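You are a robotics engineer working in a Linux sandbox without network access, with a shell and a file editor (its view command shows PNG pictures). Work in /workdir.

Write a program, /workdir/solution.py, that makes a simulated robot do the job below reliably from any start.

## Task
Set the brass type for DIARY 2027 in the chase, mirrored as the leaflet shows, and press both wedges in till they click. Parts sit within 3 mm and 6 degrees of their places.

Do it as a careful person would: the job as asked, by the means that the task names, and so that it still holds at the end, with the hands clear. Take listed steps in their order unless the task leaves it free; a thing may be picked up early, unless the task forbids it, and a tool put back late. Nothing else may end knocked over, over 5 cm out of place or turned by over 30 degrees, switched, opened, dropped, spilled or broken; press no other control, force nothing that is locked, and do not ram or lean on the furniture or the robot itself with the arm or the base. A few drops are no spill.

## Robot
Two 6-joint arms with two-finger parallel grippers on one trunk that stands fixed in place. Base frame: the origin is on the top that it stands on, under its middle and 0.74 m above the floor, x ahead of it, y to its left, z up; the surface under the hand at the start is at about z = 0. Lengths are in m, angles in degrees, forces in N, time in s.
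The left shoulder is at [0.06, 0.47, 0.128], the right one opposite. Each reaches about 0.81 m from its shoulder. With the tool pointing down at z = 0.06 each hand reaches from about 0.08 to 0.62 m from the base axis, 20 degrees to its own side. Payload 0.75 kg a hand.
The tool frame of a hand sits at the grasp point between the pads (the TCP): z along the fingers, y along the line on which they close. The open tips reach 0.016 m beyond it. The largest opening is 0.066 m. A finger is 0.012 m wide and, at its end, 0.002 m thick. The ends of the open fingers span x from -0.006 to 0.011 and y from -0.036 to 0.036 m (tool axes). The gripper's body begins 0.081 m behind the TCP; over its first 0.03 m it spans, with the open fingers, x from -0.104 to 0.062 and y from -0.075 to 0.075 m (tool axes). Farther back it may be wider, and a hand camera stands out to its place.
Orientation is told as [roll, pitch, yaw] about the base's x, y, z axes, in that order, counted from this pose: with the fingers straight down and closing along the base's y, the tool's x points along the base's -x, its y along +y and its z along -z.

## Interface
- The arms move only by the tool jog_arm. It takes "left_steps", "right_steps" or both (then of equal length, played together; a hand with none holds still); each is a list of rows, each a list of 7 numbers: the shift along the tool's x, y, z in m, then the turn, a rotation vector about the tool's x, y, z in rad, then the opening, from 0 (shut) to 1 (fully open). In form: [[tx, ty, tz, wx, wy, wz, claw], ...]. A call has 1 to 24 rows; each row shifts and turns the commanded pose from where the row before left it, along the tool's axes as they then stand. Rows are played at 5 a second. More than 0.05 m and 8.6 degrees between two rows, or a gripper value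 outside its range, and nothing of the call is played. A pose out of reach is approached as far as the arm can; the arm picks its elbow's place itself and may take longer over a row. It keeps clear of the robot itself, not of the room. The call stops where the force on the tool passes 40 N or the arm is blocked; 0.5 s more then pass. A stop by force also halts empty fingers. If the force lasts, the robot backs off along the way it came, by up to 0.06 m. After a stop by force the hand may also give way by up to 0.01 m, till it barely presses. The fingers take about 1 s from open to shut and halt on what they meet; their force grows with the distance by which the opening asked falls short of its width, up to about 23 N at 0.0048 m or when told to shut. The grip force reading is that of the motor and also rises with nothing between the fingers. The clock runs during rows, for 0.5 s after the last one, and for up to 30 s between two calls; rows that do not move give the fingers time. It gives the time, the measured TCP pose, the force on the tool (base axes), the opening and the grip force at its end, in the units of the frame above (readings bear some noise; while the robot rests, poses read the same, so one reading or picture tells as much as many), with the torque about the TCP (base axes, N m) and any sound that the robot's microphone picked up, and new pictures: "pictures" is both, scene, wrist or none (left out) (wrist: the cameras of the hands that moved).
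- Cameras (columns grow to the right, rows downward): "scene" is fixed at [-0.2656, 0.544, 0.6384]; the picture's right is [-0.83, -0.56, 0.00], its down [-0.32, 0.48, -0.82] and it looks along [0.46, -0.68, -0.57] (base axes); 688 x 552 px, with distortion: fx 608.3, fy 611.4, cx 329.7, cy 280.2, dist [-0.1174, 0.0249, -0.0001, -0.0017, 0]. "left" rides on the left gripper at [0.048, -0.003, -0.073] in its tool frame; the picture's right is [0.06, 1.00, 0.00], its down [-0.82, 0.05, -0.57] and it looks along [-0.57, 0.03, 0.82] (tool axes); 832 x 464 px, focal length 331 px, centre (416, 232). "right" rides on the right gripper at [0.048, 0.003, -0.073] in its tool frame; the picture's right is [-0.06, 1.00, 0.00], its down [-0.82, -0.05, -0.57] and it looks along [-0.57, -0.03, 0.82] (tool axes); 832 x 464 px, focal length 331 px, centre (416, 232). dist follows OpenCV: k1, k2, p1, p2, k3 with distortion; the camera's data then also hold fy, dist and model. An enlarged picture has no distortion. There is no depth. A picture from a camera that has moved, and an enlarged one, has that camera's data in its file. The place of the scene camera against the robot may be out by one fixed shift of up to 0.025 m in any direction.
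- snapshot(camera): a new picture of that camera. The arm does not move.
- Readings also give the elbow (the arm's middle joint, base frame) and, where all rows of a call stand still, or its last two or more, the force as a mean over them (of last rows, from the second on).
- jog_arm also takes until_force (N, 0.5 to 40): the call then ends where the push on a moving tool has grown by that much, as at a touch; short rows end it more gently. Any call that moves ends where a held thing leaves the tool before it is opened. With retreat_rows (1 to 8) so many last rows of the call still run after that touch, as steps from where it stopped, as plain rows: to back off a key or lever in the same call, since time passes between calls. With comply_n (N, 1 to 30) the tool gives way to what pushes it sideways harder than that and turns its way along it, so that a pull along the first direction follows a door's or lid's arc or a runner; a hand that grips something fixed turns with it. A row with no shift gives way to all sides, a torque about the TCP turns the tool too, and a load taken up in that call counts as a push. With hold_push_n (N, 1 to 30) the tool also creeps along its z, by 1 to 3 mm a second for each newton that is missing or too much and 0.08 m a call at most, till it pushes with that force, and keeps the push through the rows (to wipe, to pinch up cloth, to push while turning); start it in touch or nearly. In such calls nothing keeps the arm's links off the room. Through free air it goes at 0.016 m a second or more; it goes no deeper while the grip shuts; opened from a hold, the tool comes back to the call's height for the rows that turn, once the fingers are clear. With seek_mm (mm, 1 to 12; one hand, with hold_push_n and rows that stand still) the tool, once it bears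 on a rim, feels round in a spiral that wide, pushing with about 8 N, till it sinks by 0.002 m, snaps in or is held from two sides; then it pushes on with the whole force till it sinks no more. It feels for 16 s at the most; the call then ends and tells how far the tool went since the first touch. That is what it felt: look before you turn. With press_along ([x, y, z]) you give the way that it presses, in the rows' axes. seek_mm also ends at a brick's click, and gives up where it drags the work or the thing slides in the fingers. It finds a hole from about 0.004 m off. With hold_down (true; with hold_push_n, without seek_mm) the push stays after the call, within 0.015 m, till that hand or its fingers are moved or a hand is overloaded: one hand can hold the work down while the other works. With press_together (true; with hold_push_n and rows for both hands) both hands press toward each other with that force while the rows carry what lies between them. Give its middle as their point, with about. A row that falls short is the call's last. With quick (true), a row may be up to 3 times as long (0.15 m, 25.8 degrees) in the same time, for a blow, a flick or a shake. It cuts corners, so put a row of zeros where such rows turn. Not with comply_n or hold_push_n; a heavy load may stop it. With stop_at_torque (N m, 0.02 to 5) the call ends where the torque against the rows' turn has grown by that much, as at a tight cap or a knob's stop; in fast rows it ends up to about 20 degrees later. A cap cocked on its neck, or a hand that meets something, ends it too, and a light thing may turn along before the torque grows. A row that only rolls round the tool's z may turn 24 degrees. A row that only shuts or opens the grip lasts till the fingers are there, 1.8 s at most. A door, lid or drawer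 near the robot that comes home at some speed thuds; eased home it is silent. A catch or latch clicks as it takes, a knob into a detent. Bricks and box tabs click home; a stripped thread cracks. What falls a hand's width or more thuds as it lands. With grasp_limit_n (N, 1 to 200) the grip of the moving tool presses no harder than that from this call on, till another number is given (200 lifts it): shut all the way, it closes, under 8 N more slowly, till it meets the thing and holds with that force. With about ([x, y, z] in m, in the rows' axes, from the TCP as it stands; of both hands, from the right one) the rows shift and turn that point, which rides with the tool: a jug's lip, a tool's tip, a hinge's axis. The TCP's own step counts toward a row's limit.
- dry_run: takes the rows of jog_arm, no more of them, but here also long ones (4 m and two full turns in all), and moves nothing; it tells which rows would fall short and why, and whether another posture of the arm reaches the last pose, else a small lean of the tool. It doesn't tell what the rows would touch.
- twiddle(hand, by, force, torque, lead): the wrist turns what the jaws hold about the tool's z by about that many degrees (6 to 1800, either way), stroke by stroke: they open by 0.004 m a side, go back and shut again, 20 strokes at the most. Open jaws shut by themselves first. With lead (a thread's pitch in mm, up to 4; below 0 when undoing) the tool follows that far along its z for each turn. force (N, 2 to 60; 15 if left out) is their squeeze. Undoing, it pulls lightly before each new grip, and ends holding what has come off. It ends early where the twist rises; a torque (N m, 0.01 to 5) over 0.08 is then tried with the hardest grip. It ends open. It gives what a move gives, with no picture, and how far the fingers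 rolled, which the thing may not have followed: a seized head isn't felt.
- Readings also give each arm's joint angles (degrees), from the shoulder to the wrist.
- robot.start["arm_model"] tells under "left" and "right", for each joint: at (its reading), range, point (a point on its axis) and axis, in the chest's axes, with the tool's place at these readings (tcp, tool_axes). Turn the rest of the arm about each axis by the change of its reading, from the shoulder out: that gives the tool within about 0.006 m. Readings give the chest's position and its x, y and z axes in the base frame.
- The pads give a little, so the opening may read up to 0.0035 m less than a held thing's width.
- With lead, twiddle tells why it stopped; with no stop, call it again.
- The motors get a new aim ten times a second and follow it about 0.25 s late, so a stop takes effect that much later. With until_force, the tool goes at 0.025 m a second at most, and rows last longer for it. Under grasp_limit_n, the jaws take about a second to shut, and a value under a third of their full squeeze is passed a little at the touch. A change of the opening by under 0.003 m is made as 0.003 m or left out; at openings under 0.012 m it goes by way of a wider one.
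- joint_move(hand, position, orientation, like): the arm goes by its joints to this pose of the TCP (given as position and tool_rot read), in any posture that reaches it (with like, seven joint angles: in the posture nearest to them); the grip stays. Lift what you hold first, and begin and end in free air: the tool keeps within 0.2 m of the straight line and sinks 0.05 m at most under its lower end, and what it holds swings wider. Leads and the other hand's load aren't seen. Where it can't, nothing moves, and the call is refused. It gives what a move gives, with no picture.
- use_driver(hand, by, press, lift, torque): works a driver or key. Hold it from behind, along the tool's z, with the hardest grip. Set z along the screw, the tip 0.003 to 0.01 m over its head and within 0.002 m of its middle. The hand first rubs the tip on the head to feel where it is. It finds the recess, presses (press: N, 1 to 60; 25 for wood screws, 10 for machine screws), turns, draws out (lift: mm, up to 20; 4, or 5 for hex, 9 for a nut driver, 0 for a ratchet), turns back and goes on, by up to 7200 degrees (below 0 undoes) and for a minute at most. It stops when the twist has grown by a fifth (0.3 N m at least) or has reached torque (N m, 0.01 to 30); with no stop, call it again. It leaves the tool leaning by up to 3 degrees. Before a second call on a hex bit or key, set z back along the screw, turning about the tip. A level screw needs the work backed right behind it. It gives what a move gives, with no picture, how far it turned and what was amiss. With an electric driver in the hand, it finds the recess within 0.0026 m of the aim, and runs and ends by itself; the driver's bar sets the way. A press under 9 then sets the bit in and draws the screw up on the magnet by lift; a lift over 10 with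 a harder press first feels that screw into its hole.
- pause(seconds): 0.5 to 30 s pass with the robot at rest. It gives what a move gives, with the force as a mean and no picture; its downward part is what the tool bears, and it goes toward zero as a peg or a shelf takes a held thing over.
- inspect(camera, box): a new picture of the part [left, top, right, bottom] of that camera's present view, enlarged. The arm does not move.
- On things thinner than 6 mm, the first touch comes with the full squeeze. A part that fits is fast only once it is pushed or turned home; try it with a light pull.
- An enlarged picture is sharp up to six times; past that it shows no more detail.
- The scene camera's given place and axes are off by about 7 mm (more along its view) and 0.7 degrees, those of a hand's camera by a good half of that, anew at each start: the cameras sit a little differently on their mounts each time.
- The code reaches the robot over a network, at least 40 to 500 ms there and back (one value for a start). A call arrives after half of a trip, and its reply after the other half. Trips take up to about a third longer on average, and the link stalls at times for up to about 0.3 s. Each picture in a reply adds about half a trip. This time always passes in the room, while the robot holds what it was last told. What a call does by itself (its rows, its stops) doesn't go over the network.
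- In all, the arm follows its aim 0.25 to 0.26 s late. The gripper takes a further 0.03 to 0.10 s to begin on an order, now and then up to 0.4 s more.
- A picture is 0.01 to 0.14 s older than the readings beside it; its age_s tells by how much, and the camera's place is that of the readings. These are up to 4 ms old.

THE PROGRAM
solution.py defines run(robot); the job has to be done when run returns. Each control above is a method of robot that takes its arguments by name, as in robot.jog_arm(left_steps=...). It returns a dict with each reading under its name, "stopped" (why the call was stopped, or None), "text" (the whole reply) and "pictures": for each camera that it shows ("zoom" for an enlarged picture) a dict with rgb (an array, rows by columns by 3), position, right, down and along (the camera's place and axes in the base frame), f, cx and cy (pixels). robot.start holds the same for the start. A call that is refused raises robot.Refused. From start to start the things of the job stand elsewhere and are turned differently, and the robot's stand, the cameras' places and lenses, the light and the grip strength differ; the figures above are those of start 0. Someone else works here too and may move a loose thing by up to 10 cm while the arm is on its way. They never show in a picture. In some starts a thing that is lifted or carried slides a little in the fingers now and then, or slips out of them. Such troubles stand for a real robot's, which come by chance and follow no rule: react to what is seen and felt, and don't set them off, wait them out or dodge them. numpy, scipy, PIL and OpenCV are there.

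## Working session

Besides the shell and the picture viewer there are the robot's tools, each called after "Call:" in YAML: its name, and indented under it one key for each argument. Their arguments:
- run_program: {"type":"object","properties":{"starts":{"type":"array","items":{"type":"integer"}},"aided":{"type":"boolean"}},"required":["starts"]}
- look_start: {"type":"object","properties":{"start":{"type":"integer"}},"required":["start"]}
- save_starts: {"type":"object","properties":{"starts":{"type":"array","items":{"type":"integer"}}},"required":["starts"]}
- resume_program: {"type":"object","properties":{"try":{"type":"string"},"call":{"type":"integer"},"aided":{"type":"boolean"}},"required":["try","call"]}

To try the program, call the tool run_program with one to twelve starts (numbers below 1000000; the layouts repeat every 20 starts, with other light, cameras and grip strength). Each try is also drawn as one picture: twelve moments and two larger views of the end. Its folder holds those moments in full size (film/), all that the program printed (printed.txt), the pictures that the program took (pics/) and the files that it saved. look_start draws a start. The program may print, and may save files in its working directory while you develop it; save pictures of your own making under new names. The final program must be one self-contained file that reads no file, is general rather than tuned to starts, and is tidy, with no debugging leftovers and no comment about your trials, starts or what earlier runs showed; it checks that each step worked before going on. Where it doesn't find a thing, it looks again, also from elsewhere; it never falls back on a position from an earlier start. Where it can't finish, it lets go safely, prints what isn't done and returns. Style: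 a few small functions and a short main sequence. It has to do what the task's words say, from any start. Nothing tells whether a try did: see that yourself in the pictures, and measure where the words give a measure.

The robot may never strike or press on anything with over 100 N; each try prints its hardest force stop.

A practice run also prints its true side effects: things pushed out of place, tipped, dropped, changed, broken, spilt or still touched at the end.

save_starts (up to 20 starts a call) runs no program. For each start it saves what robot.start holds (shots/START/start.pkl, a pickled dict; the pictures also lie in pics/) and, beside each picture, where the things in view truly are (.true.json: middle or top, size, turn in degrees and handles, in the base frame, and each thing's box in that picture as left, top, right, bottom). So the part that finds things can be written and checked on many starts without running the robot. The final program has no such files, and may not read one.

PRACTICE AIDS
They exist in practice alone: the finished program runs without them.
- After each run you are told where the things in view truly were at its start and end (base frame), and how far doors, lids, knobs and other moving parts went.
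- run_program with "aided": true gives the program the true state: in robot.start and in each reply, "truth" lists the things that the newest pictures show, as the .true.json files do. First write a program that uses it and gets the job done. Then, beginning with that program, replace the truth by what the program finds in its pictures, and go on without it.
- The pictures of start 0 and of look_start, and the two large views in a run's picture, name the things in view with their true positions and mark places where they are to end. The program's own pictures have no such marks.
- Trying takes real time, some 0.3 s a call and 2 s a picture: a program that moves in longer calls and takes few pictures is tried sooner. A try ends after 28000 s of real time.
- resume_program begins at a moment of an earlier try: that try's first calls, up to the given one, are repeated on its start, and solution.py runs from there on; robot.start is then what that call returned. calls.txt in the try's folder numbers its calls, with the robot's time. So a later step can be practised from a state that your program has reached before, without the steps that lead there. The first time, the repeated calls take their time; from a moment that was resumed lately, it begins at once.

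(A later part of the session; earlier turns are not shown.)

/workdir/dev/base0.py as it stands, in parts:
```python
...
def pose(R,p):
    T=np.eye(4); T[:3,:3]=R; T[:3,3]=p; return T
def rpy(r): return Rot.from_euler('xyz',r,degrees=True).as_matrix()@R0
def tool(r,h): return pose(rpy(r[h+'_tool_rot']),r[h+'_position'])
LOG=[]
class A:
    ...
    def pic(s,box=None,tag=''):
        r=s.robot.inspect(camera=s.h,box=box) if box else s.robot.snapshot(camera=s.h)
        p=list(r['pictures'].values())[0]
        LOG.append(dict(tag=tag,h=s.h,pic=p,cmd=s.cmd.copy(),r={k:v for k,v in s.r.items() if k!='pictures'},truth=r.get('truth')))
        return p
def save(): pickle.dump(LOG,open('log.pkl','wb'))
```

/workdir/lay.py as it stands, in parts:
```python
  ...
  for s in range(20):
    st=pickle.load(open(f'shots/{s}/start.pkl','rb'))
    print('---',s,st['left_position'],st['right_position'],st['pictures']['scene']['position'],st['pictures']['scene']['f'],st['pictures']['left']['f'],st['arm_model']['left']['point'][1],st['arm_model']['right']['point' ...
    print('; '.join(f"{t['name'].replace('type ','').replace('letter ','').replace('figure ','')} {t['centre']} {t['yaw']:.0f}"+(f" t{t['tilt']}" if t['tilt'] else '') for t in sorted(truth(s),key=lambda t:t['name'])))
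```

```bash
cd /workdir; head -110 runs/004_start3/printed.txt | cut -c1-330 | sed 's/cmd//; s/None//'; ls runs/004_start3 runs/004_start3/pics; python3 -c "
from PIL import Image
import glob
fs=sorted(glob.glob('runs/004_start3/pics/*.png'))[3:]
print(fs)
W=Image.new('RGB',(832*2,552*3))
for i,f in enumerate(fs):
    W.paste(Image.open(f),(832*(i%2),552*(i//2)))
W.save('pics/a.png')"
```

```text
zero  [309.2 173.9 251.7] err [-0.1  0.1  0. ] [ 0.  -0.   0.1] [49.9, 6.1, 0.0, 77.9, 0.0, 96.8, 49.9] [-0.6, -0.4, -1.5] 
time_s: 0.8
left_position: [0.3091, 0.174, 0.2517]
left_tool_rot: [0.6, 0.4, 0.0]
left_force: [-0.6, -0.4, -1.5]
left_mean force: [-0.62, 0.82, -0.81]
left_ft_torque: [-0.01, 0.0, 0.01]
left_grip_width: 0.066
left_grasp_force: 0.1
left_joint angles: [49.9, 6.1, 0.0, 77.9, 0.0, 96.8, 49.9]
left_elbow: [0.1189, 0.3999, 0.42]
right_position: [0.3255, -0.1401, 0.2483]
right_tool_rot: [-0.6, 0.3, 0.1]
right_force: [0.2, -0.3, 0.4]
right_mean force: [-0.09, -0.53, -0.36]
right_ft_torque: [0.02, -0.01, 0.0]
right_grip_width: 0.066
right_grasp_force: 0.1
right_joint angles: [51.2, 13.6, 0.0, 68.3, -0.1, 98.8, 51.1]
right_elbow: [0.141, -0.3698, 0.406]
left joints allow a turn about the tool's z of: [220.0, -120.0]
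chest position: [-0.0002, -0.0001, 0.1281]
chest axes: [[1.0, 0.0, 0.0], [0.0, 1.0, 0.0], [0.0, 0.0, 1.0]]
dict_keys(['stopped', 'text', 'time_s', 'left_position', 'left_tool_rot', 'left_force', 'left_mean force', 'left_ft_torque', 'left_grip_width', 'left_grasp_force', 'left_joint angles', 'left_elbow', 'right_position', 'right_tool_rot', 'right_force', 'right_mean force', 'right_ft_torque', 'right_grip_width', 'right_grasp_force', 
zero  [309.2 173.9 251.7] err [-0.1  0.1  0. ] [ 0.  -0.   0.1] [50.0, 6.1, 0.0, 77.9, 0.0, 96.8, 49.9] [-0.5, 0.4, -0.7] 
to  [240.  64. 100.] err [2.7 2.1 6.1] [-0.3 -0.3 -0.1] [65.7, 19.1, 0.0, 87.5, -0.1, 72.9, 65.5] [-0.5, 1.2, 1.1] 
zero  [240.  64. 100.] err [2.3 1.6 4.9] [-0.3 -0.2 -0.1] [65.8, 19.3, 0.0, 87.5, -0.1, 72.9, 65.6] [-0.8, 1.2, 0.5] 
zero  [240.  64. 100.] err [2.2 1.5 4.6] [-0.2 -0.2 -0.2] [65.8, 19.3, 0.0, 87.5, -0.1, 72.8, 65.6] [-0.6, 1.2, 0.3] 
ax0  [241.  64. 100.] err [1.1 1.5 3.9] [-0.2 -0.2 -0.2] [65.8, 19.4, 0.0, 87.5, -0.1, 72.8, 65.6] [-1.3, 1.6, 0.4] 
ax0  [242.  64. 100.] err [0.2 1.4 3.9] [-0.2 -0.2 -0.2] [65.8, 19.4, 0.0, 87.5, -0.1, 72.8, 65.6] [-0.9, 2.7, 0.9] 
ax0  [243.  64. 100.] err [-0.8  1.3  3.9] [-0.2 -0.2 -0.2] [65.8, 19.4, 0.0, 87.5, -0.1, 72.8, 65.6] [-2.1, 2.4, 0.3] 
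ax0  [244.  64. 100.] err [-1.5  1.4  3. ] [-0.1 -0.1 -0.1] [65.8, 19.6, 0.0, 87.5, -0.1, 72.8, 65.6] [-2.1, 3.2, -0.5] 
ax0  [245.  64. 100.] err [-1.4  1.7  2.2] [-0.  -0.1 -0.1] [65.6, 19.7, 0.0, 87.4, -0.1, 72.8, 65.4] [-1.6, 4.4, -0.9] 
ax0  [246.  64. 100.] err [-1.   2.1  2.5] [-0.  -0.1 -0.1] [65.4, 19.8, 0.0, 87.3, -0.1, 72.9, 65.3] [-3.0, 4.0, -1.4] 
ax0  [247.  64. 100.] err [-1.8  1.9  2.6] [-0.  -0.1 -0.1] [65.4, 19.8, 0.0, 87.3, -0.1, 72.9, 65.3] [-2.5, 3.4, -1.6] 
ax0  [248.  64. 100.] err [-1.2  1.4  2.6] [-0.  -0.1 -0.1] [65.3, 20.0, 0.0, 86.9, -0.1, 73.0, 65.1] [-2.0, 4.8, -0.8] 
ax0  [249.  64. 100.] err [-1.1  1.3  2. ] [-0.  -0.1 -0.1] [65.1, 20.1, 0.0, 86.8, -0.1, 73.1, 65.0] [-2.8, 4.1, -0.2] 
ax0  [250.  64. 100.] err [-1.2  1.5  2.3] [-0.  -0.1 -0.1] [65.0, 20.1, 0.0, 86.7, -0.1, 73.1, 64.8] [-2.6, 5.2, -0.6] 
ax0  [249.  64. 100.] err [0.  1.4 2.4] [-0.  -0.1 -0.1] [65.0, 20.2, 0.0, 86.7, -0.1, 73.1, 64.8] [-1.1, 1.8, -0.1] 
ax0  [248.  64. 100.] err [1.  1.3 2.5] [-0.  -0.1 -0.1] [65.0, 20.2, 0.0, 86.7, -0.1, 73.1, 64.8] [-0.9, 2.7, 0.2] 
ax0  [247.  64. 100.] err [2.  1.3 2.5] [-0.  -0.1 -0.1] [65.0, 20.2, 0.0, 86.7, -0.1, 73.1, 64.8] [-0.4, 2.7, -0.5] 
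ax0  [246.  64. 100.] err [2.2 0.7 2.3] [-0.  -0.1 -0.1] [65.1, 20.2, 0.0, 86.7, -0.1, 73.1, 65.0] [0.7, -0.5, 0.0] 
ax0  [245.  64. 100.] err [2.3 0.5 2.3] [-0.  -0.1 -0.1] [65.2, 20.2, 0.0, 86.7, 0.0, 73.1, 65.1] [-0.1, 0.1, 1.0] 
ax0  [244.  64. 100.] err [2.5 0.2 2.3] [-0.  -0.1 -0.1] [65.4, 20.2, 0.0, 86.7, 0.0, 73.1, 65.2] [-0.1, -0.1, 0.4] 
ax0  [243.  64. 100.] err [ 2.8 -0.2  2.2] [-0.  -0.1 -0.1] [65.5, 20.2, 0.0, 86.7, 0.0, 73.1, 65.3] [0.9, -1.6, 1.0] 
ax0  [242.  64. 100.] err [ 3.  -0.4  1.9] [-0.  -0.1 -0.1] [65.5, 20.2, 0.0, 86.7, 0.0, 73.1, 65.4] [1.2, -2.4, 1.3] 
ax0  [241.  64. 100.] err [ 3.2 -0.7  1.7] [-0.  -0.1 -0.1] [65.7, 20.2, 0.0, 86.8, 0.0, 73.0, 65.5] [1.4, -1.9, 1.5] 
ax0  [240.  64. 100.] err [ 3.7 -0.7  1.4] [-0.  -0.1 -0.1] [65.7, 20.2, 0.0, 86.8, 0.0, 73.0, 65.6] [0.5, -2.7, 1.8] 
ax0  [239.  64. 100.] err [ 2.3 -0.7  0. ] [ 0.2 -0.  -0.1] [66.0, 20.2, 0.0, 87.1, 0.0, 72.9, 65.8] [1.4, -3.2, 0.9] 
ax0  [238.  64. 100.] err [ 2.4 -0.8 -0.1] [ 0.2 -0.  -0.1] [66.1, 20.2, 0.0, 87.2, 0.0, 72.9, 65.9] [1.1, -2.5, 0.0] 
ax0  [237.  64. 100.] err [ 2.6 -0.6 -0.6] [ 0.3 -0.  -0.1] [66.2, 20.2, 0.0, 87.2, 0.0, 72.9, 66.0] [0.7, -2.3, 1.0] 
ax0  [236.  64. 100.] err [ 2.7 -0.6 -1.2] [ 0.3 -0.  -0.1] [66.3, 20.2, 0.0, 87.4, 0.0, 72.8, 66.2] [1.1, -2.6, 0.9] 
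ax0  [235.  64. 100.] err [ 2.1 -0.2 -2.8] [ 0.5  0.1 -0.1] [66.5, 20.2, 0.0, 87.7, -0.1, 72.6, 66.4] [1.6, -3.3, 1.9] 
ax0  [234.  64. 100.] err [ 2.3 -0.8 -3.1] [ 0.4 -0.1 -0.1] [66.7, 20.2, 0.0, 87.8, -0.2, 72.4, 66.6] [1.5, -3.5, 0.8] 
ax0  [235.  64. 100.] err [ 1.  -0.7 -3.2] [ 0.4 -0.1 -0.1] [66.7, 20.1, 0.0, 87.9, -0.2, 72.4, 66.6] [2.0, -4.0, 0.9] 
ax0  [236.  64. 100.] err [-0.1 -0.6 -3.3] [ 0.4 -0.1 -0.1] [66.7, 20.1, 0.0, 87.9, -0.2, 72.4, 66.7] [0.4, -1.1, 0.4] 
ax0  [237.  64. 100.] err [-1.  -0.6 -3.3] [ 0.4 -0.1 -0.1] [66.7, 20.1, 0.0, 87.9, -0.2, 72.4, 66.7] [0.0, -0.3, 0.0] 
ax0  [238.  64. 100.] err [-1.3 -0.3 -3.3] [ 0.4 -0.1 -0.1] [66.6, 20.1, 0.0, 87.9, -0.2, 72.4, 66.6] [-0.4, -0.8, -0.8] 
ax0  [239.  64. 100.] err [-1.7 -0.1 -3.2] [ 0.4 -0.1 -0.1] [66.5, 20.1, 0.0, 87.9, -0.2, 72.4, 66.5] [0.6, -0.4, -0.5] 
ax0  [240.  64. 100.] err [-1.9  0.3 -3.1] [ 0.4 -0.1 -0.1] [66.4, 20.1, 0.0, 87.9, -0.2, 72.4, 66.4] [-1.4, 1.8, -0.6] 
ax1  [240.  65. 100.] err [-1.  -0.4 -3.2] [ 0.4 -0.1 -0.1] [66.3, 20.1, 0.0, 87.9, -0.2, 72.4, 66.2] [0.6, 0.4, -0.1] 
ax1  [240.  66. 100.] err [-1.  -1.3 -3.2] [ 0.4 -0.1 -0.1] [66.3, 20.1, 0.0, 87.9, -0.2, 72.4, 66.2] [0.8, -2.3, -0.3] 
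ax1  [240.  67. 100.] err [-0.9 -1.7 -3.9] [ 0.5 -0.1 -0.1] [66.2, 20.1, 0.0, 88.0, -0.2, 72.4, 66.2] [0.9, -4.1, 0.8] 
ax1  [240.  68. 100.] err [-0.9 -1.8 -5. ] [ 0.6 -0.  -0.1] [66.2, 20.1, 0.0, 88.3, -0.2, 72.1, 66.2] [1.4, -3.6, 1.3] 
ax1  [240.  69. 100.] err [-0.3 -1.8 -5.8] [ 0.7 -0.  -0.1] [66.1, 20.1, 0.0, 88.4, -0.2, 72.1, 66.0] [1.5, -3.9, 0.6] 
ax1  [240.  70. 100.] err [-0.4 -2.  -6.6] [ 0.8  0.1 -0.1] [66.0, 20.1, 0.0, 88.7, -0.3, 72.0, 66.0] [1.2, -5.2, 0.7] 
ax1  [240.  71. 100.] err [-0.7 -1.7 -8.2] [ 1.   0.1 -0.1] [66.0, 20.0, 0.0, 89.0, -0.3, 71.9, 66.0] [2.5, -4.7, 0.4] 
ax1  [240.  72. 100.] err [-0.9 -1.2 -9.2] [ 1.2  0.2 -0.1] [66.0, 20.0, 0.0, 89.3, -0.3, 71.9, 65.9] [1.4, -5.2, 0.5] 
ax1  [240.  73. 100.] err [-0.9 -1.6 -9.9] [ 1.3  0.2 -0.1] [65.9, 20.0, 0.0, 89.5, -0.3, 71.8, 65.9] [1.4, -4.8, 0.1] 
ax1  [240.  74. 100.] err [ -1.2  -1.  -10. ] [ 1.2  0.2 -0.1] [65.9, 19.7, 0.0, 89.9, -0.3, 71.6, 65.8] [2.4, -5.2, 0.7] 
ax1  [240.  73. 100.] err [ -1.2   0.1 -10. ] [ 1.2  0.2 -0.1] [65.9, 19.7, 0.0, 89.9, -0.3, 71.6, 65.8] [2.0, -3.3, 0.1] 
ax1  [240.  72. 100.] err [-1.2  1.1 -9.8] [ 1.2  0.2 -0.1] [65.9, 19.7, 0.0, 89.9, -0.3, 71.6, 65.8] [0.7, -1.0, -0.9] 
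ax1  [240.  71. 100.] err [-0.9  1.9 -9.5] [ 1.2  0.2 -0.1] [65.9, 19.6, 0.0, 89.9, -0.3, 71.7, 65.8] [-0.9, 0.7, -1.8] 
ax1  [240.  70. 100.] err [-0.9  2.7 -9.2] [ 1.1  0.2 -0.1] [65.9, 19.6, 0.0, 89.8, -0.3, 71.7, 65.8] [-0.5, 1.7, -2.3] 
ax1  [240.  69. 100.] err [-0.5  2.7 -7.6] [ 1.   0.1 -0.1] [65.9, 19.6, 0.0, 89.5, -0.3, 71.8, 65.8] [-0.6, 2.7, -1.8] 
ax1  [240.  68. 100.] err [-0.2  2.7 -6.4] [ 0.8 -0.  -0.1] [65.9, 19.6, 0.0, 89.3, -0.3, 71.8, 65.8] [-0.9, 2.7, -0.5] 
ax1  [240.  67. 100.] err [ 0.2  2.7 -4.9] [ 0.6 -0.  -0.1] [65.9, 19.6, 0.0, 89.0, -0.3, 72.0, 65.8] [-0.5, 2.5, -1.6] 
ax1  [240.  66. 100.] err [ 0.6  2.4 -3.4] [ 0.4 -0.1 -0.1] [65.9, 19.6, 0.0, 88.7, -0.3, 72.0, 65.8] [-0.9, 3.5, -1.0] 
ax1  [240.  65. 100.] err [ 0.4  2.9 -2.4] [ 0.4 -0.2 -0.1] [66.0, 19.6, 0.0, 88.5, -0.3, 72.1, 65.9] [-2.1, 3.5, -1.3] 
ax1  [240.  64. 100.] err [ 1.   2.  -0.2] [ 0.1 -0.3 -0.1] [66.0, 19.6, 0.0, 88.1, -0.3, 72.3, 65.9] [-2.6, 4.3, -1.5] 
ax1  [240.  63. 100.] err [0.8 2.2 0.8] [-0.  -0.3 -0.1] [66.1, 19.6, 0.0, 87.8, -0.3, 72.4, 66.0] [-1.9, 4.8, -1.1] 
ax1  [240.  62. 100.] err [0.7 2.4 1.7] [-0.1 -0.4 -0.1] [66.1, 19.6, 0.0, 87.7, -0.3, 72.5, 66.1] [-1.5, 4.5, -0.6] 
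ax1  [240.  61. 100.] err [1.  2.5 2.2] [-0.1 -0.4 -0.1] [66.2, 19.7, 0.0, 87.4, -0.3, 72.6, 66.1] [-1.6, 4.6, -0.7] 
ax1  [240.  60. 100.] err [0.5 2.7 2.5] [-0.1 -0.4 -0.1] [66.2, 19.8, 0.0, 87.2, -0.3, 72.7, 66.2] [-2.9, 4.7, -1.1] 
ax1  [240.  59. 100.] err [0.5 1.7 2.5] [-0.1 -0.4 -0.1] [66.3, 20.1, 0.0, 86.7, -0.3, 72.9, 66.3] [-1.3, 4.3, -1.0] 
ax1  [240.  58. 100.] err [0.5 2.4 2.5] [-0.1 -0.4 -0.1] [66.3, 20.2, 0.0, 86.7, -0.3, 72.9, 66.3] [-1.0, 4.1, 0.6] 
ax1  [240.  59. 100.] err [0.5 1.3 2.6] [-0.2 -0.4 -0.1] [66.4, 20.2, 0.0, 86.6, -0.3, 72.9, 66.3] [-1.9, 4.1, 0.2] 
ax1  [240.  60. 100.] err [0.3 0.1 2.7] [-0.2 -0.4 -0.1] [66.4, 20.2, 0.0, 86.6, -0.3, 72.9, 66.3] [-0.2, 3.0, 0.7] 
ax1  [240.  61. 100.] err [ 0.3 -0.9  2.6] [-0.2 -0.4 -0.1] [66.4, 20.2, 0.0, 86.6, -0.3, 72.9, 66.3] [-0.4, -1.4, 2.2] 
ax1  [240.  62. 100.] err [ 0.3 -1.7  2.3] [-0.1 -0.4 -0.1] [66.4, 20.2, 0.0, 86.6, -0.3, 72.9, 66.3] [1.3, -2.5, 0.3] 
ax1  [240.  63. 100.] err [ 0.3 -1.6  1.1] [-0.  -0.3 -0.1] [66.3, 20.2, 0.0, 86.8, -0.3, 72.8, 66.3] [0.9, -2.0, 1.0] 
ax1  [240.  64. 100.] err [ 0.  -2.2  0.3] [ 0.1 -0.3 -0.1] [66.3, 20.2, 0.0, 87.0, -0.3, 72.8, 66.3] [0.7, -2.4, 0.9] 
ax2  [240.  64. 101.] err [ 0.  -2.  -0.9] [ 0.1 -0.3 -0.1] [66.3, 20.2, 0.0, 87.1, -0.3, 72.8, 66.3] [2.0, -3.0, 0.8] 
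ax2  [240.  64. 102.] err [ 0.  -1.9 -2. ] [ 0.2 -0.3 -0.1] [66.3, 20.2, 0.0, 87.1, -0.3, 72.8, 66.3] [0.1, -0.5, 0.2] 
ax2  [240.  64. 103.] err [-0.2 -1.3 -3. ] [ 0.3 -0.2 -0.1] [66.3, 20.2, 0.0, 87.1, -0.3, 72.9, 66.3] [-0.9, -0.9, -1.0] 
ax2  [240.  64. 104.] err [-0.4 -0.9 -3.9] [ 0.4 -0.2 -0.1] [66.3, 20.2, 0.0, 87.1, -0.3, 73.0, 66.3] [-0.1, -1.4, -0.7] 
ax2  [240.  64. 105.] err [-0.8 -0.3 -5. ] [ 0.6 -0.1 -0.1] [66.3, 20.2, 0.0, 87.1, -0.3, 73.2, 66.3] [0.4, 0.2, 0.1] 
ax2  [240.  64. 106.] err [-0.9  0.  -5.8] [ 0.7 -0.1 -0.1] [66.3, 20.2, 0.0, 87.1, -0.3, 73.3, 66.3] [-0.3, 0.0, -0.4] 
ax2  [240.  64. 107.] err [-1.   0.4 -6.6] [ 0.8 -0.  -0.1] [66.3, 20.2, 0.0, 87.1, -0.3, 73.5, 66.3] [0.2, -0.7, -0.8] 
ax2  [240.  64. 108.] err [-1.2  1.1 -7.4] [ 1.   0.1 -0.1] [66.3, 20.1, 0.0, 87.1, -0.3, 73.7, 66.3] [-0.9, 1.1, -1.2] 
ax2  [240.  64. 109.] err [-1.1  1.  -8.1] [ 0.9  0.1 -0.1] [66.3, 20.1, 0.0, 87.0, -0.3, 73.7, 66.3] [-0.3, 0.0, -1.1] 
ax2  [240.  64. 110.] err [-1.3  1.5 -8.7] [ 1.1  0.1 -0.1] [66.3, 20.1, 0.0, 87.0, -0.3, 73.9, 66.3] [0.4, 0.7, -1.7] 
ax2  [240.  64. 109.] err [-1.2  1.3 -7.5] [ 1.   0.1 -0.1] [66.3, 20.1, 0.0, 87.0, -0.3, 73.9, 66.3] [0.0, 0.0, -1.9] 
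ax2  [240.  64. 108.] err [-1.2  1.2 -6.2] [ 1.   0.1 -0.1] [66.3, 20.1, 0.0, 86.9, -0.3, 73.9, 66.3] [-0.3, -0.3, -1.2] 
ax2  [240.  64. 107.] err [-1.   0.9 -5.2] [ 0.9 -0.  -0.1] [66.3, 20.1, 0.0, 86.9, -0.3, 73.8, 66.3] [0.5, -0.4, -0.6] 
ax2  [240.  64. 106.] err [-0.9  0.1 -4. ] [ 0.7 -0.1 -0.1] [66.3, 20.1, 0.0, 86.9, -0.3, 73.6, 66.3] [0.9, -2.1, 0.3] 
ax2  [240.  64. 105.] err [-0.7 -0.1 -2.9] [ 0.6 -0.1 -0.1] [66.3, 20.1, 0.0, 86.9, -0.3, 73.5, 66.3] [0.1, -1.1, -0.5] 
ax2  [240.  64. 104.] err [-0.3 -0.6 -2. ] [ 0.5 -0.1 -0.1] [66.3, 20.1, 0.0, 86.9, -0.3, 73.4, 66.3] [0.8, -0.4, 0.4] 
ax2  [240.  64. 103.] err [-0.1 -1.1 -1.1] [ 0.3 -0.2 -0.1] [66.3, 20.1, 0.0, 86.9, -0.3, 73.2, 66.3] [1.5, -1.4, 1.1] 
ax2  [240.  64. 102.] err [ 0.1 -1.3 -0. ] [ 0.2 -0.3 -0.1] [66.3, 20.1, 0.0, 87.0, -0.3, 73.1, 66.3] [0.0, -2.5, 0.9] 
runs/004_start3:
calls.txt
film
film.png
log.pkl
pics
printed.txt
solution.py

runs/004_start3/pics:
000_left.json
000_left.png
000_right.json
000_right.png
000_scene.json
000_scene.png
007_left.json
007_left.png
117_left.json
117_left.png
121_zoom.json
121_zoom.png
124_zoom.json
124_zoom.png
125_left.json
125_left.png
['runs/004_start3/pics/007_left.png', 'runs/004_start3/pics/117_left.png', 'runs/004_start3/pics/121_zoom.png', 'runs/004_start3/pics/124_zoom.png', 'runs/004_start3/pics/125_left.png']
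```

View /workdir/pics/a.png

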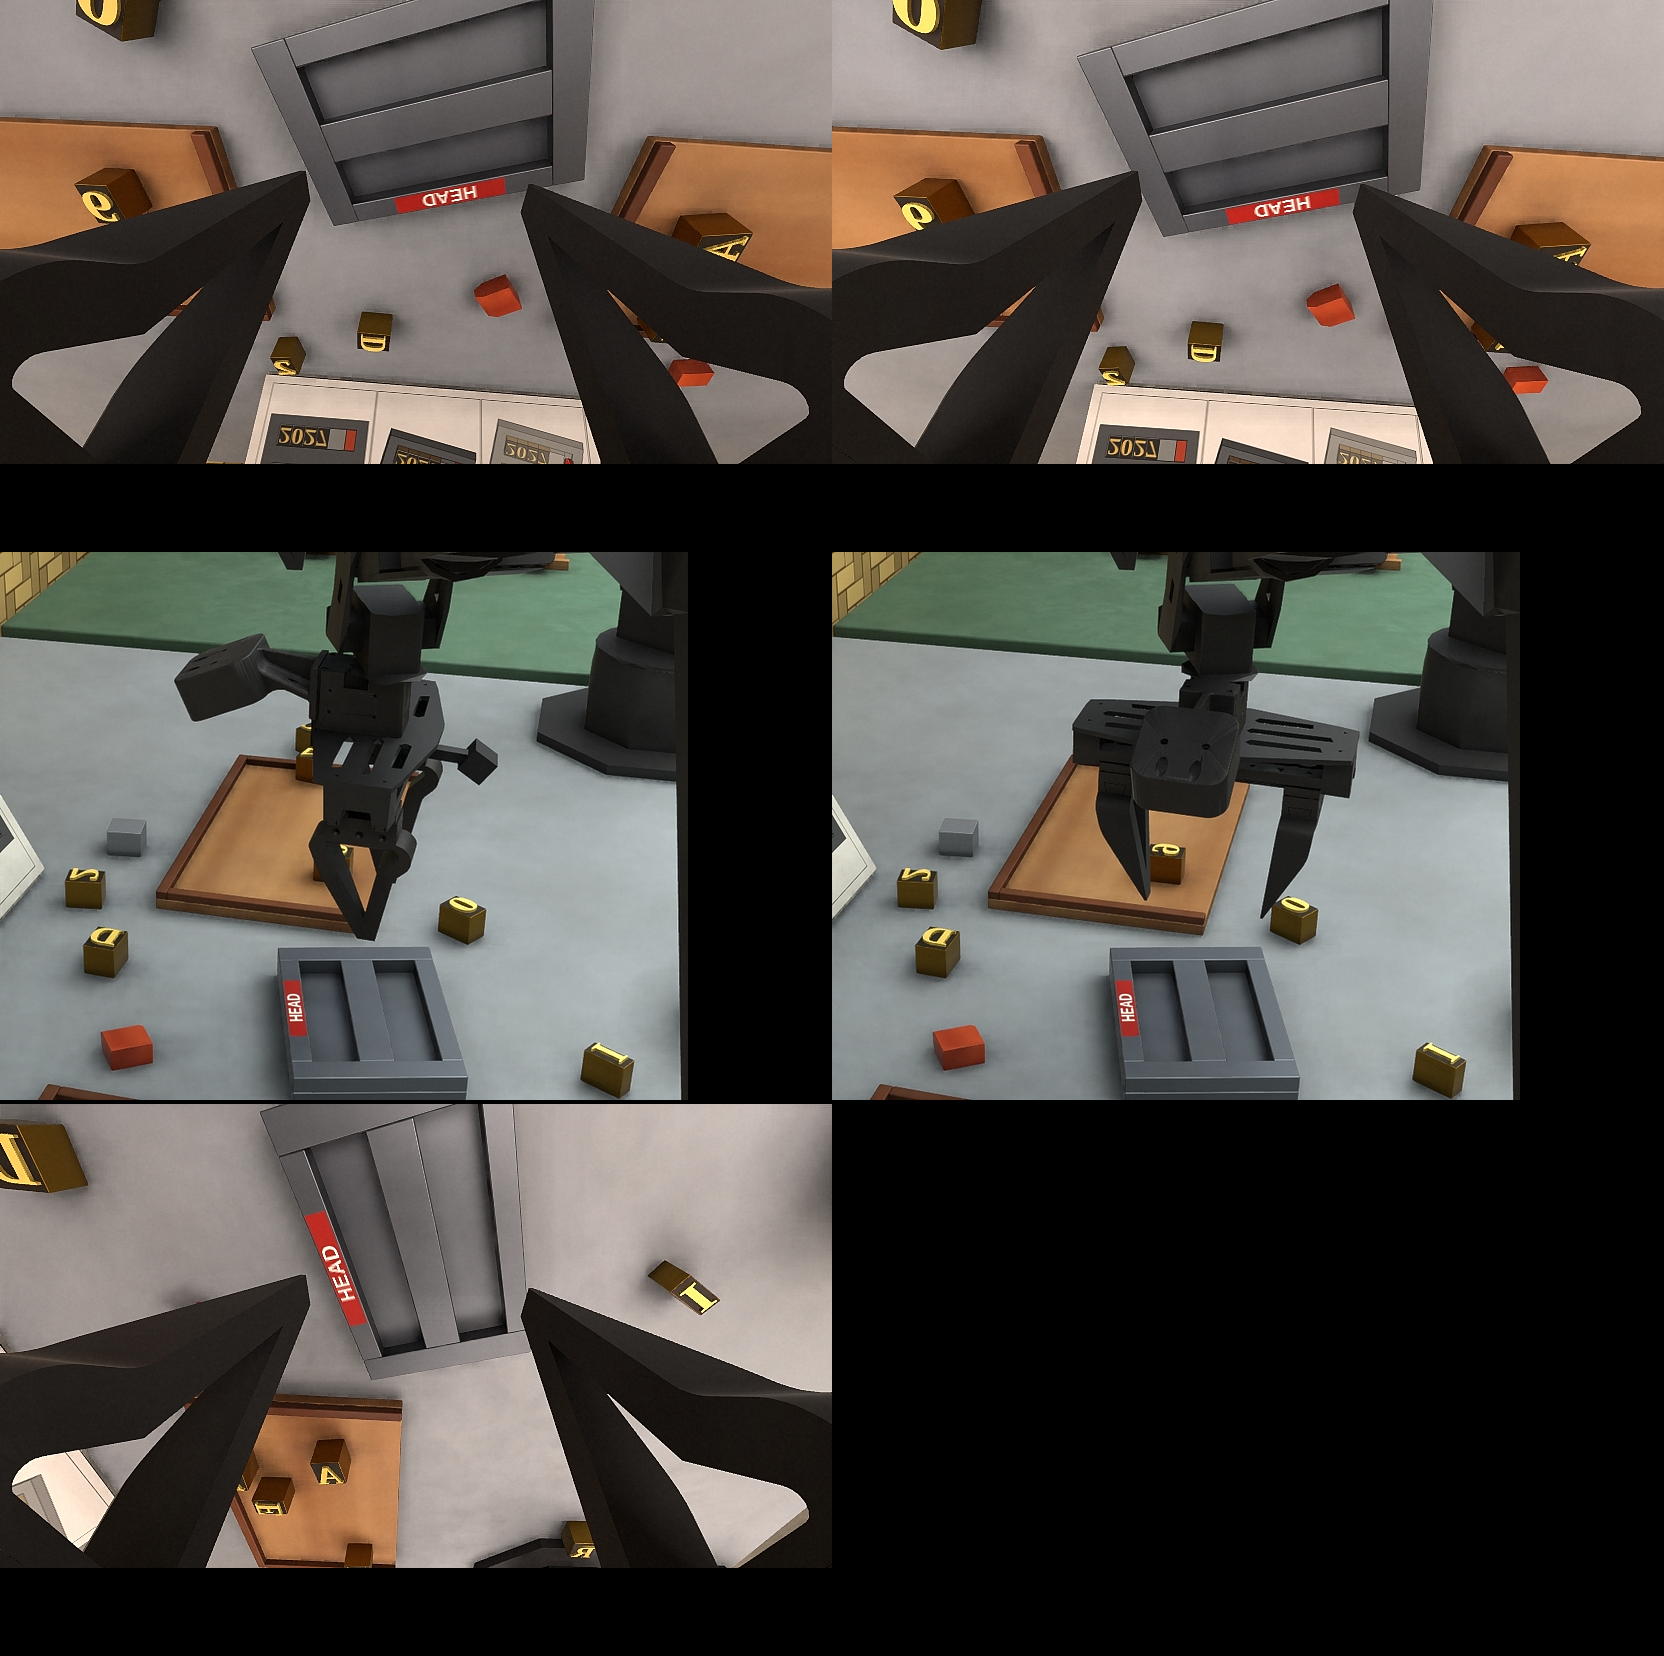

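```bash
cd /workdir; cat > dev/kin0.py <<'E'
import numpy as np
from scipy.spatial.transform import Rotation as Rot
def rz(a): c,s=np.cos(a),np.sin(a); return np.array([[c,-s,0],[s,c,0],[0,0,1]])
def ry(a): c,s=np.cos(a),np.sin(a); return np.array([[c,0,s],[0,1,0],[-s,0,c]])
L1,B,L2,L3=np.hypot(.3,.06),np.arctan2(.06,.3),.3,.2
def fk(q,sh,L=(L1,B,L2,L3)):
    R1=rz(q[0]); R3=R1@ry(q[1]+q[2]); R=R3@rz(q[3])@ry(q[4])@rz(q[5])
    T=np.eye(4); T[:3,:3]=R; T[:3,3]=sh+(R1@ry(q[1]+L[1]))[:,2]*L[0]+R3[:,2]*L[2]+R[:,2]*L[3]; return T
def ik(T,sh,L=(L1,B,L2,L3)):
    w=T[:3,3]-L[3]*T[:3,2]-sh; d=np.linalg.norm(w); h=np.arctan2(w[1],w[0])
    e=np.arccos((d*d-L[0]**2-L[2]**2)/(2*L[0]*L[2]))
    u=np.arctan2(np.hypot(*w[:2]),w[2])-np.arctan2(L[2]*np.sin(e),L[0]+L[2]*np.cos(e))
    M=(rz(h)@ry(u+e)).T@T[:3,:3]
    return np.array([h,u-L[1],e+L[1],np.arctan2(M[1,2],M[0,2]),np.arccos(M[2,2]),np.arctan2(M[2,1],-M[2,0])])
def qread(r,h):
    q=np.radians(np.delete(r[h+'_joint angles'],2)); s=-1 if h=='left' else 1
    return q*[s,1,1,s,1,s]
SH={'left':np.array([.06,.47,.128]),'right':np.array([.06,-.47,.128])}
E
cat > dev/an1.py <<'E'
import sys; sys.path.insert(0,'dev')
from base0 import *; from kin0 import *
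import matplotlib; matplotlib.use('Agg'); import matplotlib.pyplot as plt
L=pickle.load(open('runs/004_start3/log.pkl','rb'))
L=[l for l in L if 'pic' not in l]
qc=np.array([ik(l['cmd'],SH['left']) for l in L]); qm=np.array([qread(l['r'],'left') for l in L]); qp=np.array([ik(tool(l['r'],'left'),SH['left']) for l in L])
print(np.degrees(qp-qm).mean(0),np.degrees(qp-qm).std(0))
fig,ax=plt.subplots(6,1,figsize=(14,14))
for j in range(6):
    ax[j].plot(np.degrees(qc[2:-1,j]),'.-');ax[j].plot(np.degrees(qp[2:-1,j]),'.-'); ax[j].grid()
plt.tight_layout(); plt.savefig('pics/a.png',dpi=80)
for s in range(0,20,4):
  st=pickle.load(open(f'shots/{s}/start.pkl','rb'))
  for h in SH:
    m=st['arm_model'][h]; P=np.array(m['point'])
    print(np.round([np.linalg.norm(P[3]-P[1]),np.linalg.norm(P[5]-P[3]),np.linalg.norm(np.array(m['tcp'])-P[5])],4),np.round((fk(qread(st,h),SH[h])-tool(st,h))[:3,3]*1e3,1), m['range'] if s==0 else '')
E
python3 dev/an1.py
```

```text
Traceback (most recent call last):
  File "/workdir/dev/an1.py", line 3, in <module>
    import matplotlib; matplotlib.use('Agg'); import matplotlib.pyplot as plt
    ^^^^^^^^^^^^^^^^^
ModuleNotFoundError: No module named 'matplotlib'
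```

View /workdir/pics/a.png

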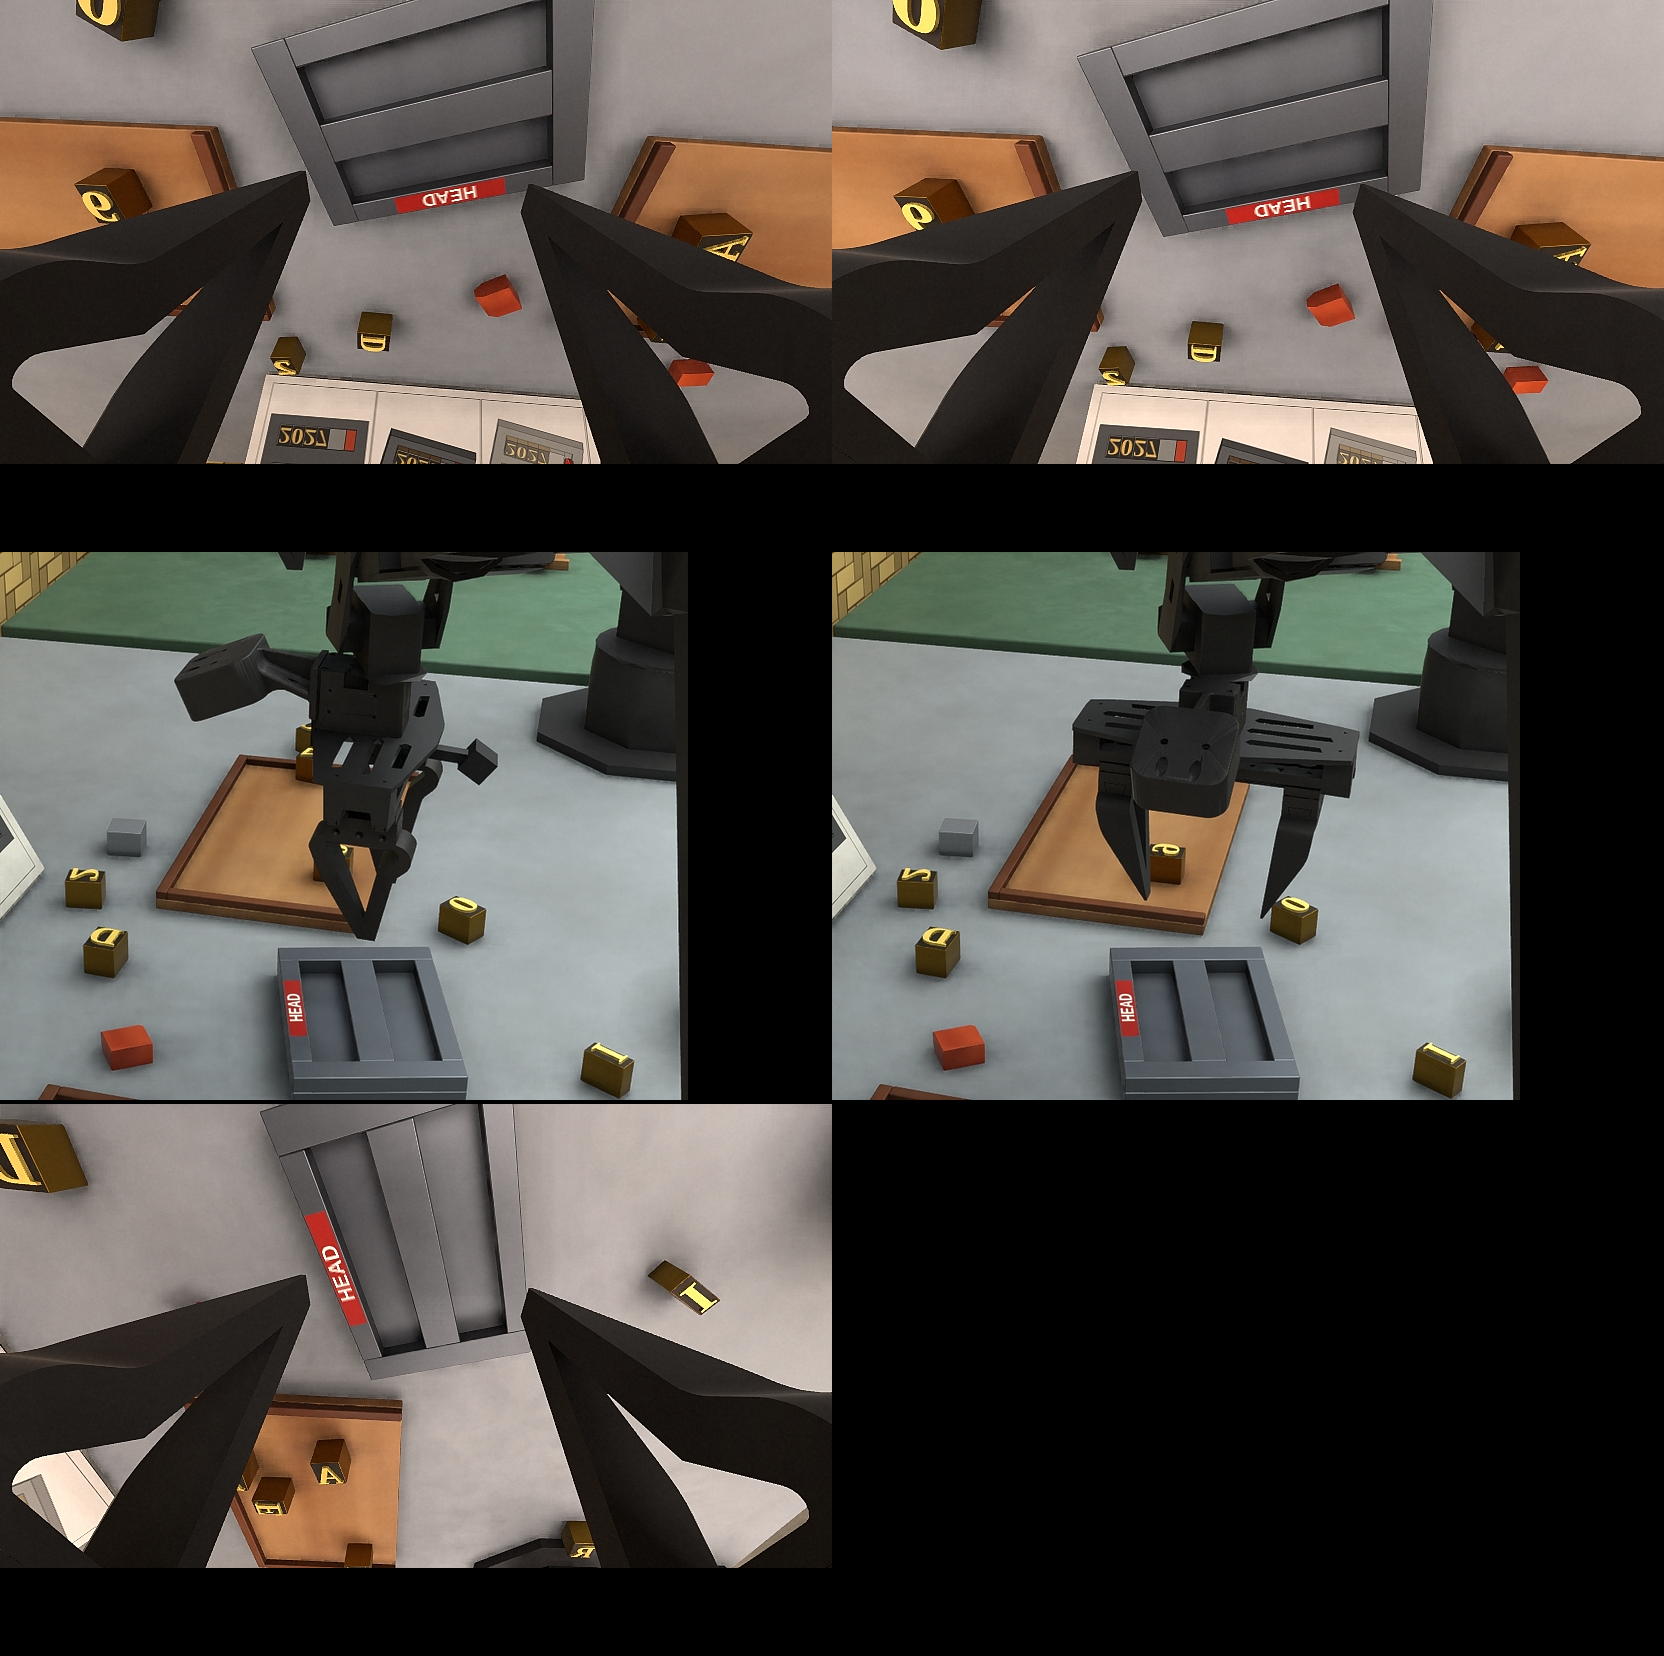

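```bash
cd /workdir; cat > dev/plot.py <<'E'
import numpy as np, cv2
COL=[(200,0,0),(0,0,220),(0,150,0),(150,0,150),(0,150,150),(0,0,0)]
def plot(panels,fn,w=1000,h=150):
    out=[]
    for name,series in panels:
        im=np.full((h,w,3),255,np.uint8); a=np.concatenate(series); lo,hi=a.min(),a.max()+1e-9
        for s,c in zip(series,COL):
            P=np.c_[np.linspace(60,w-5,len(s)),h-8-(np.array(s)-lo)/(hi-lo)*(h-16)].astype(np.int32)
            cv2.polylines(im,[P],False,c,1,cv2.LINE_AA)
            for p in P: cv2.circle(im,tuple(map(int,p)),1,c,-1)
        for t,y in ((f'{hi:.2f}',12),(name,h//2),(f'{lo:.2f}',h-4)): cv2.putText(im,t,(0,y),0,.4,(0,0,0))
        im[-1]=128; out.append(im)
    cv2.imwrite(fn,np.vstack(out))
E
python3 - <<'E'
s=open('/workdir/dev/an1.py').read()
s=s.replace("import matplotlib; matplotlib.use('Agg'); import matplotlib.pyplot as plt","from plot import plot")
a=s.index('fig,ax'); b=s.index('for s in range(0,20')
s=s[:a]+"plot([(f'q{j}',[np.degrees(qc[2:-1,j]),np.degrees(qp[2:-1,j])]) for j in range(6)],'pics/b.png')\n"+s[b:]
open('/workdir/dev/an1.py','w').write(s)
E
python3 dev/an1.py; pip list 2>/dev/null
```

```text
[-0.0084668  -0.1177251   0.09366612  0.03850689  0.00618639 -0.05697841] [0.0309637  0.03288271 0.04597837 0.03972321 0.05399491 0.0451763 ]
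[0.3059 0.3    0.1998] [ 0.2  0.1 -0.2] [[-175.0, 175.0], [-104.0, 70.0], [0.0, 0.0], [2.0, 178.0], [-175.0, 175.0], [-105.0, 126.0], [-175.0, 175.0]]
[0.3059 0.3    0.1997] [ 0.1  0.7 -0. ] [[-175.0, 175.0], [-104.0, 70.0], [0.0, 0.0], [2.0, 178.0], [-175.0, 175.0], [-105.0, 126.0], [-175.0, 175.0]]
[0.3058 0.3    0.1997] [ 0.6 -0.  -0.3] 
[0.3059 0.3    0.1997] [ 0.7  0.1 -0.5] 
[0.3059 0.2999 0.1997] [ 0.3 -0.1 -0.6] 
[0.3058 0.3    0.1997] [-0.1  0.6 -0.5] 
[0.3059 0.3    0.1997] [ 0.7 -0.  -0.5] 
[0.3059 0.3    0.1997] [ 0.2  0.5 -0.7] 
[0.3059 0.3    0.1998] [ 0.6 -0.1 -0.5] 
[0.3058 0.3001 0.1998] [ 0.1  0.3 -0.5] 
```

View /workdir/pics/b.png

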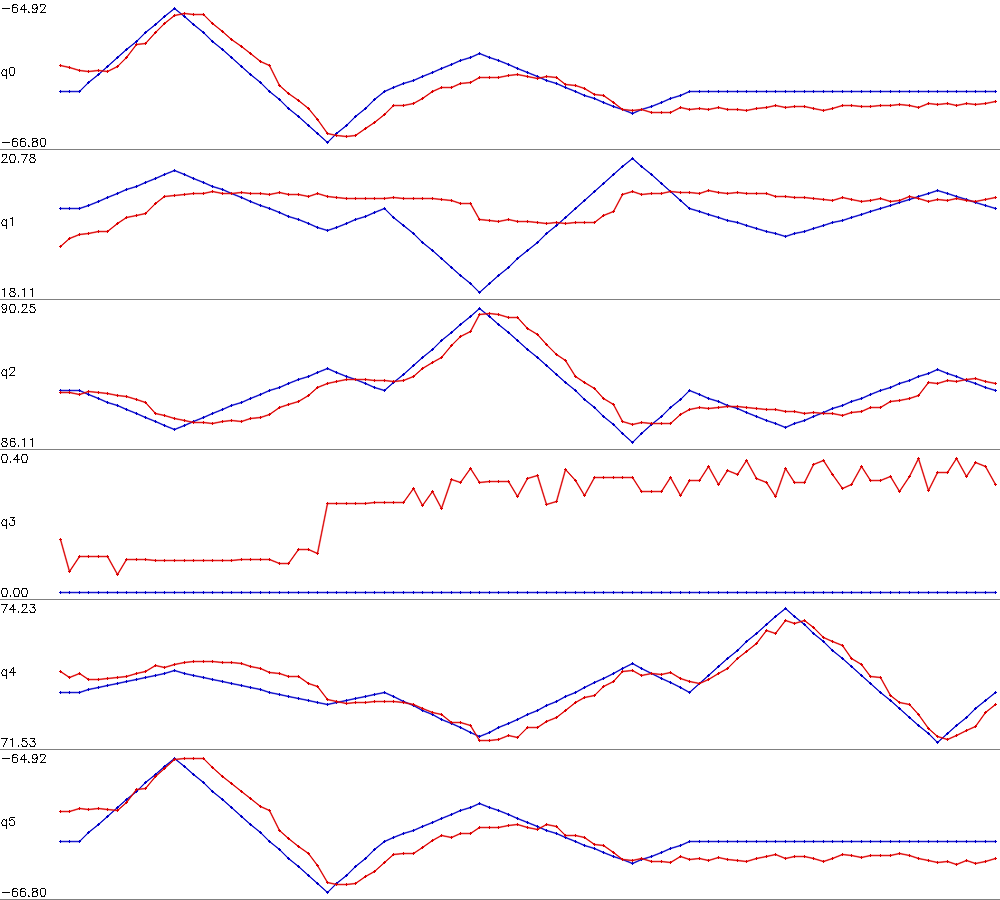

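```bash
cd /workdir; cat > dev/base1.py <<'E'
LIM=np.radians([[-170,170],[-100,68],[14,170],[-170,170],[8,122],[-170,170]])
def okq(q): return bool(np.all(np.isfinite(q)) and np.all(q>LIM[:,0]) and np.all(q<LIM[:,1]))
def camT(p): return pose(np.c_[p['right'],p['down'],p['along']],p['position'])
class J(A):
    def __init__(s,robot,h):
        A.__init__(s,robot,h); s.X=np.linalg.inv(s.cmd)@camT(robot.start['pictures'][h]); s.sh=SH[h]
    def goq(s,T,tag='',still=2):
        q0,q1=ik(s.cmd,s.sh),ik(T,s.sh)
        n=max(1,int(np.ceil(np.max(np.abs(q1-q0)/np.radians([3,3,3,4,4,5])))))
        while True:
            Ts=[s.cmd]+[fk(q0+(q1-q0)*(i+1)/n,s.sh) for i in range(n)]
            rows=[]
            for a,b in zip(Ts,Ts[1:]):
                D=np.linalg.inv(a)@b; rows.append([*D[:3,3],*Rot.from_matrix(D[:3,:3]).as_rotvec(),s.g])
            rr=np.array(rows)
            if np.linalg.norm(rr[:,:3],axis=1).max()<.045 and np.linalg.norm(rr[:,3:6],axis=1).max()<.14: break
            n+=1
        rows=rr.tolist()+[[0,0,0,0,0,0,s.g]]*still
        while rows:
            s.r=s.robot.jog_arm(**{s.h+'_steps':rows[:24]}); rows=rows[24:]
            if s.r['stopped']: print('STOP',s.r['stopped'])
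        s.cmd=T.copy()
        LOG.append(dict(tag=tag,h=s.h,cmd=T.copy(),r={k:v for k,v in s.r.items() if k!='pictures'}))
        print(tag,np.round(np.degrees(q1),1),np.round(np.degrees(qread(s.r,s.h)-q1),2))
    def look(s,P,d,yaw,pitch,roll=0,row=95):
        R=Rot.from_euler('z',yaw,degrees=True).as_matrix()@rpy([roll,pitch,0])
        v=np.array([0,(row-232)/330.8,1]); v=v/np.linalg.norm(v)*d
        return pose(R,np.array(P)-R@(s.X[:3,:3]@v+s.X[:3,3]))
E
cat dev/base0.py dev/kin0.py dev/base1.py > solution.py; cat >> solution.py <<'E'
def run(robot):
    np.seterr(all='ignore')
    rng=np.random.default_rng(0)
    arms={h:J(robot,h) for h in SH}
    park={'left':pose(rpy([0,0,0]),[.33,.45,.2]),'right':pose(rpy([0,0,0]),[.33,-.45,.2])}
    C=[t for t in robot.start['truth'] if t['name']=='type chase'][0]['centre']
    for h in SH: arms[h].goq(park[h],'park')
    for h in SH:
        a=arms[h]
        for g in (0,.2,.38,.5,.75,1):
            a.g=g; a.goq(a.cmd,'open',still=6); a.pic(tag='fingers'); 
            if g in (0,.38,1): a.pic([277,110,555,265],tag='fingers3')
        n=0
        while n<28:
            T=a.look(C,rng.uniform(.17,.3),rng.uniform(-180,180),rng.uniform(-5,35),rng.uniform(-20,20))
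            if not okq(ik(T,a.sh)) or T[2,3]<.08 or (T[:3,3]-.2*T[:3,2])[0]>.38 or np.hypot(*(T[:3,3]-.12*T[:3,2])[:2])<.2: continue
            n+=1
            a.goq(T,'view'); a.pic([208,0,624,232],tag='chase')
        a.goq(park[h],'park')
    save()
E
```

```text
(no output)
```

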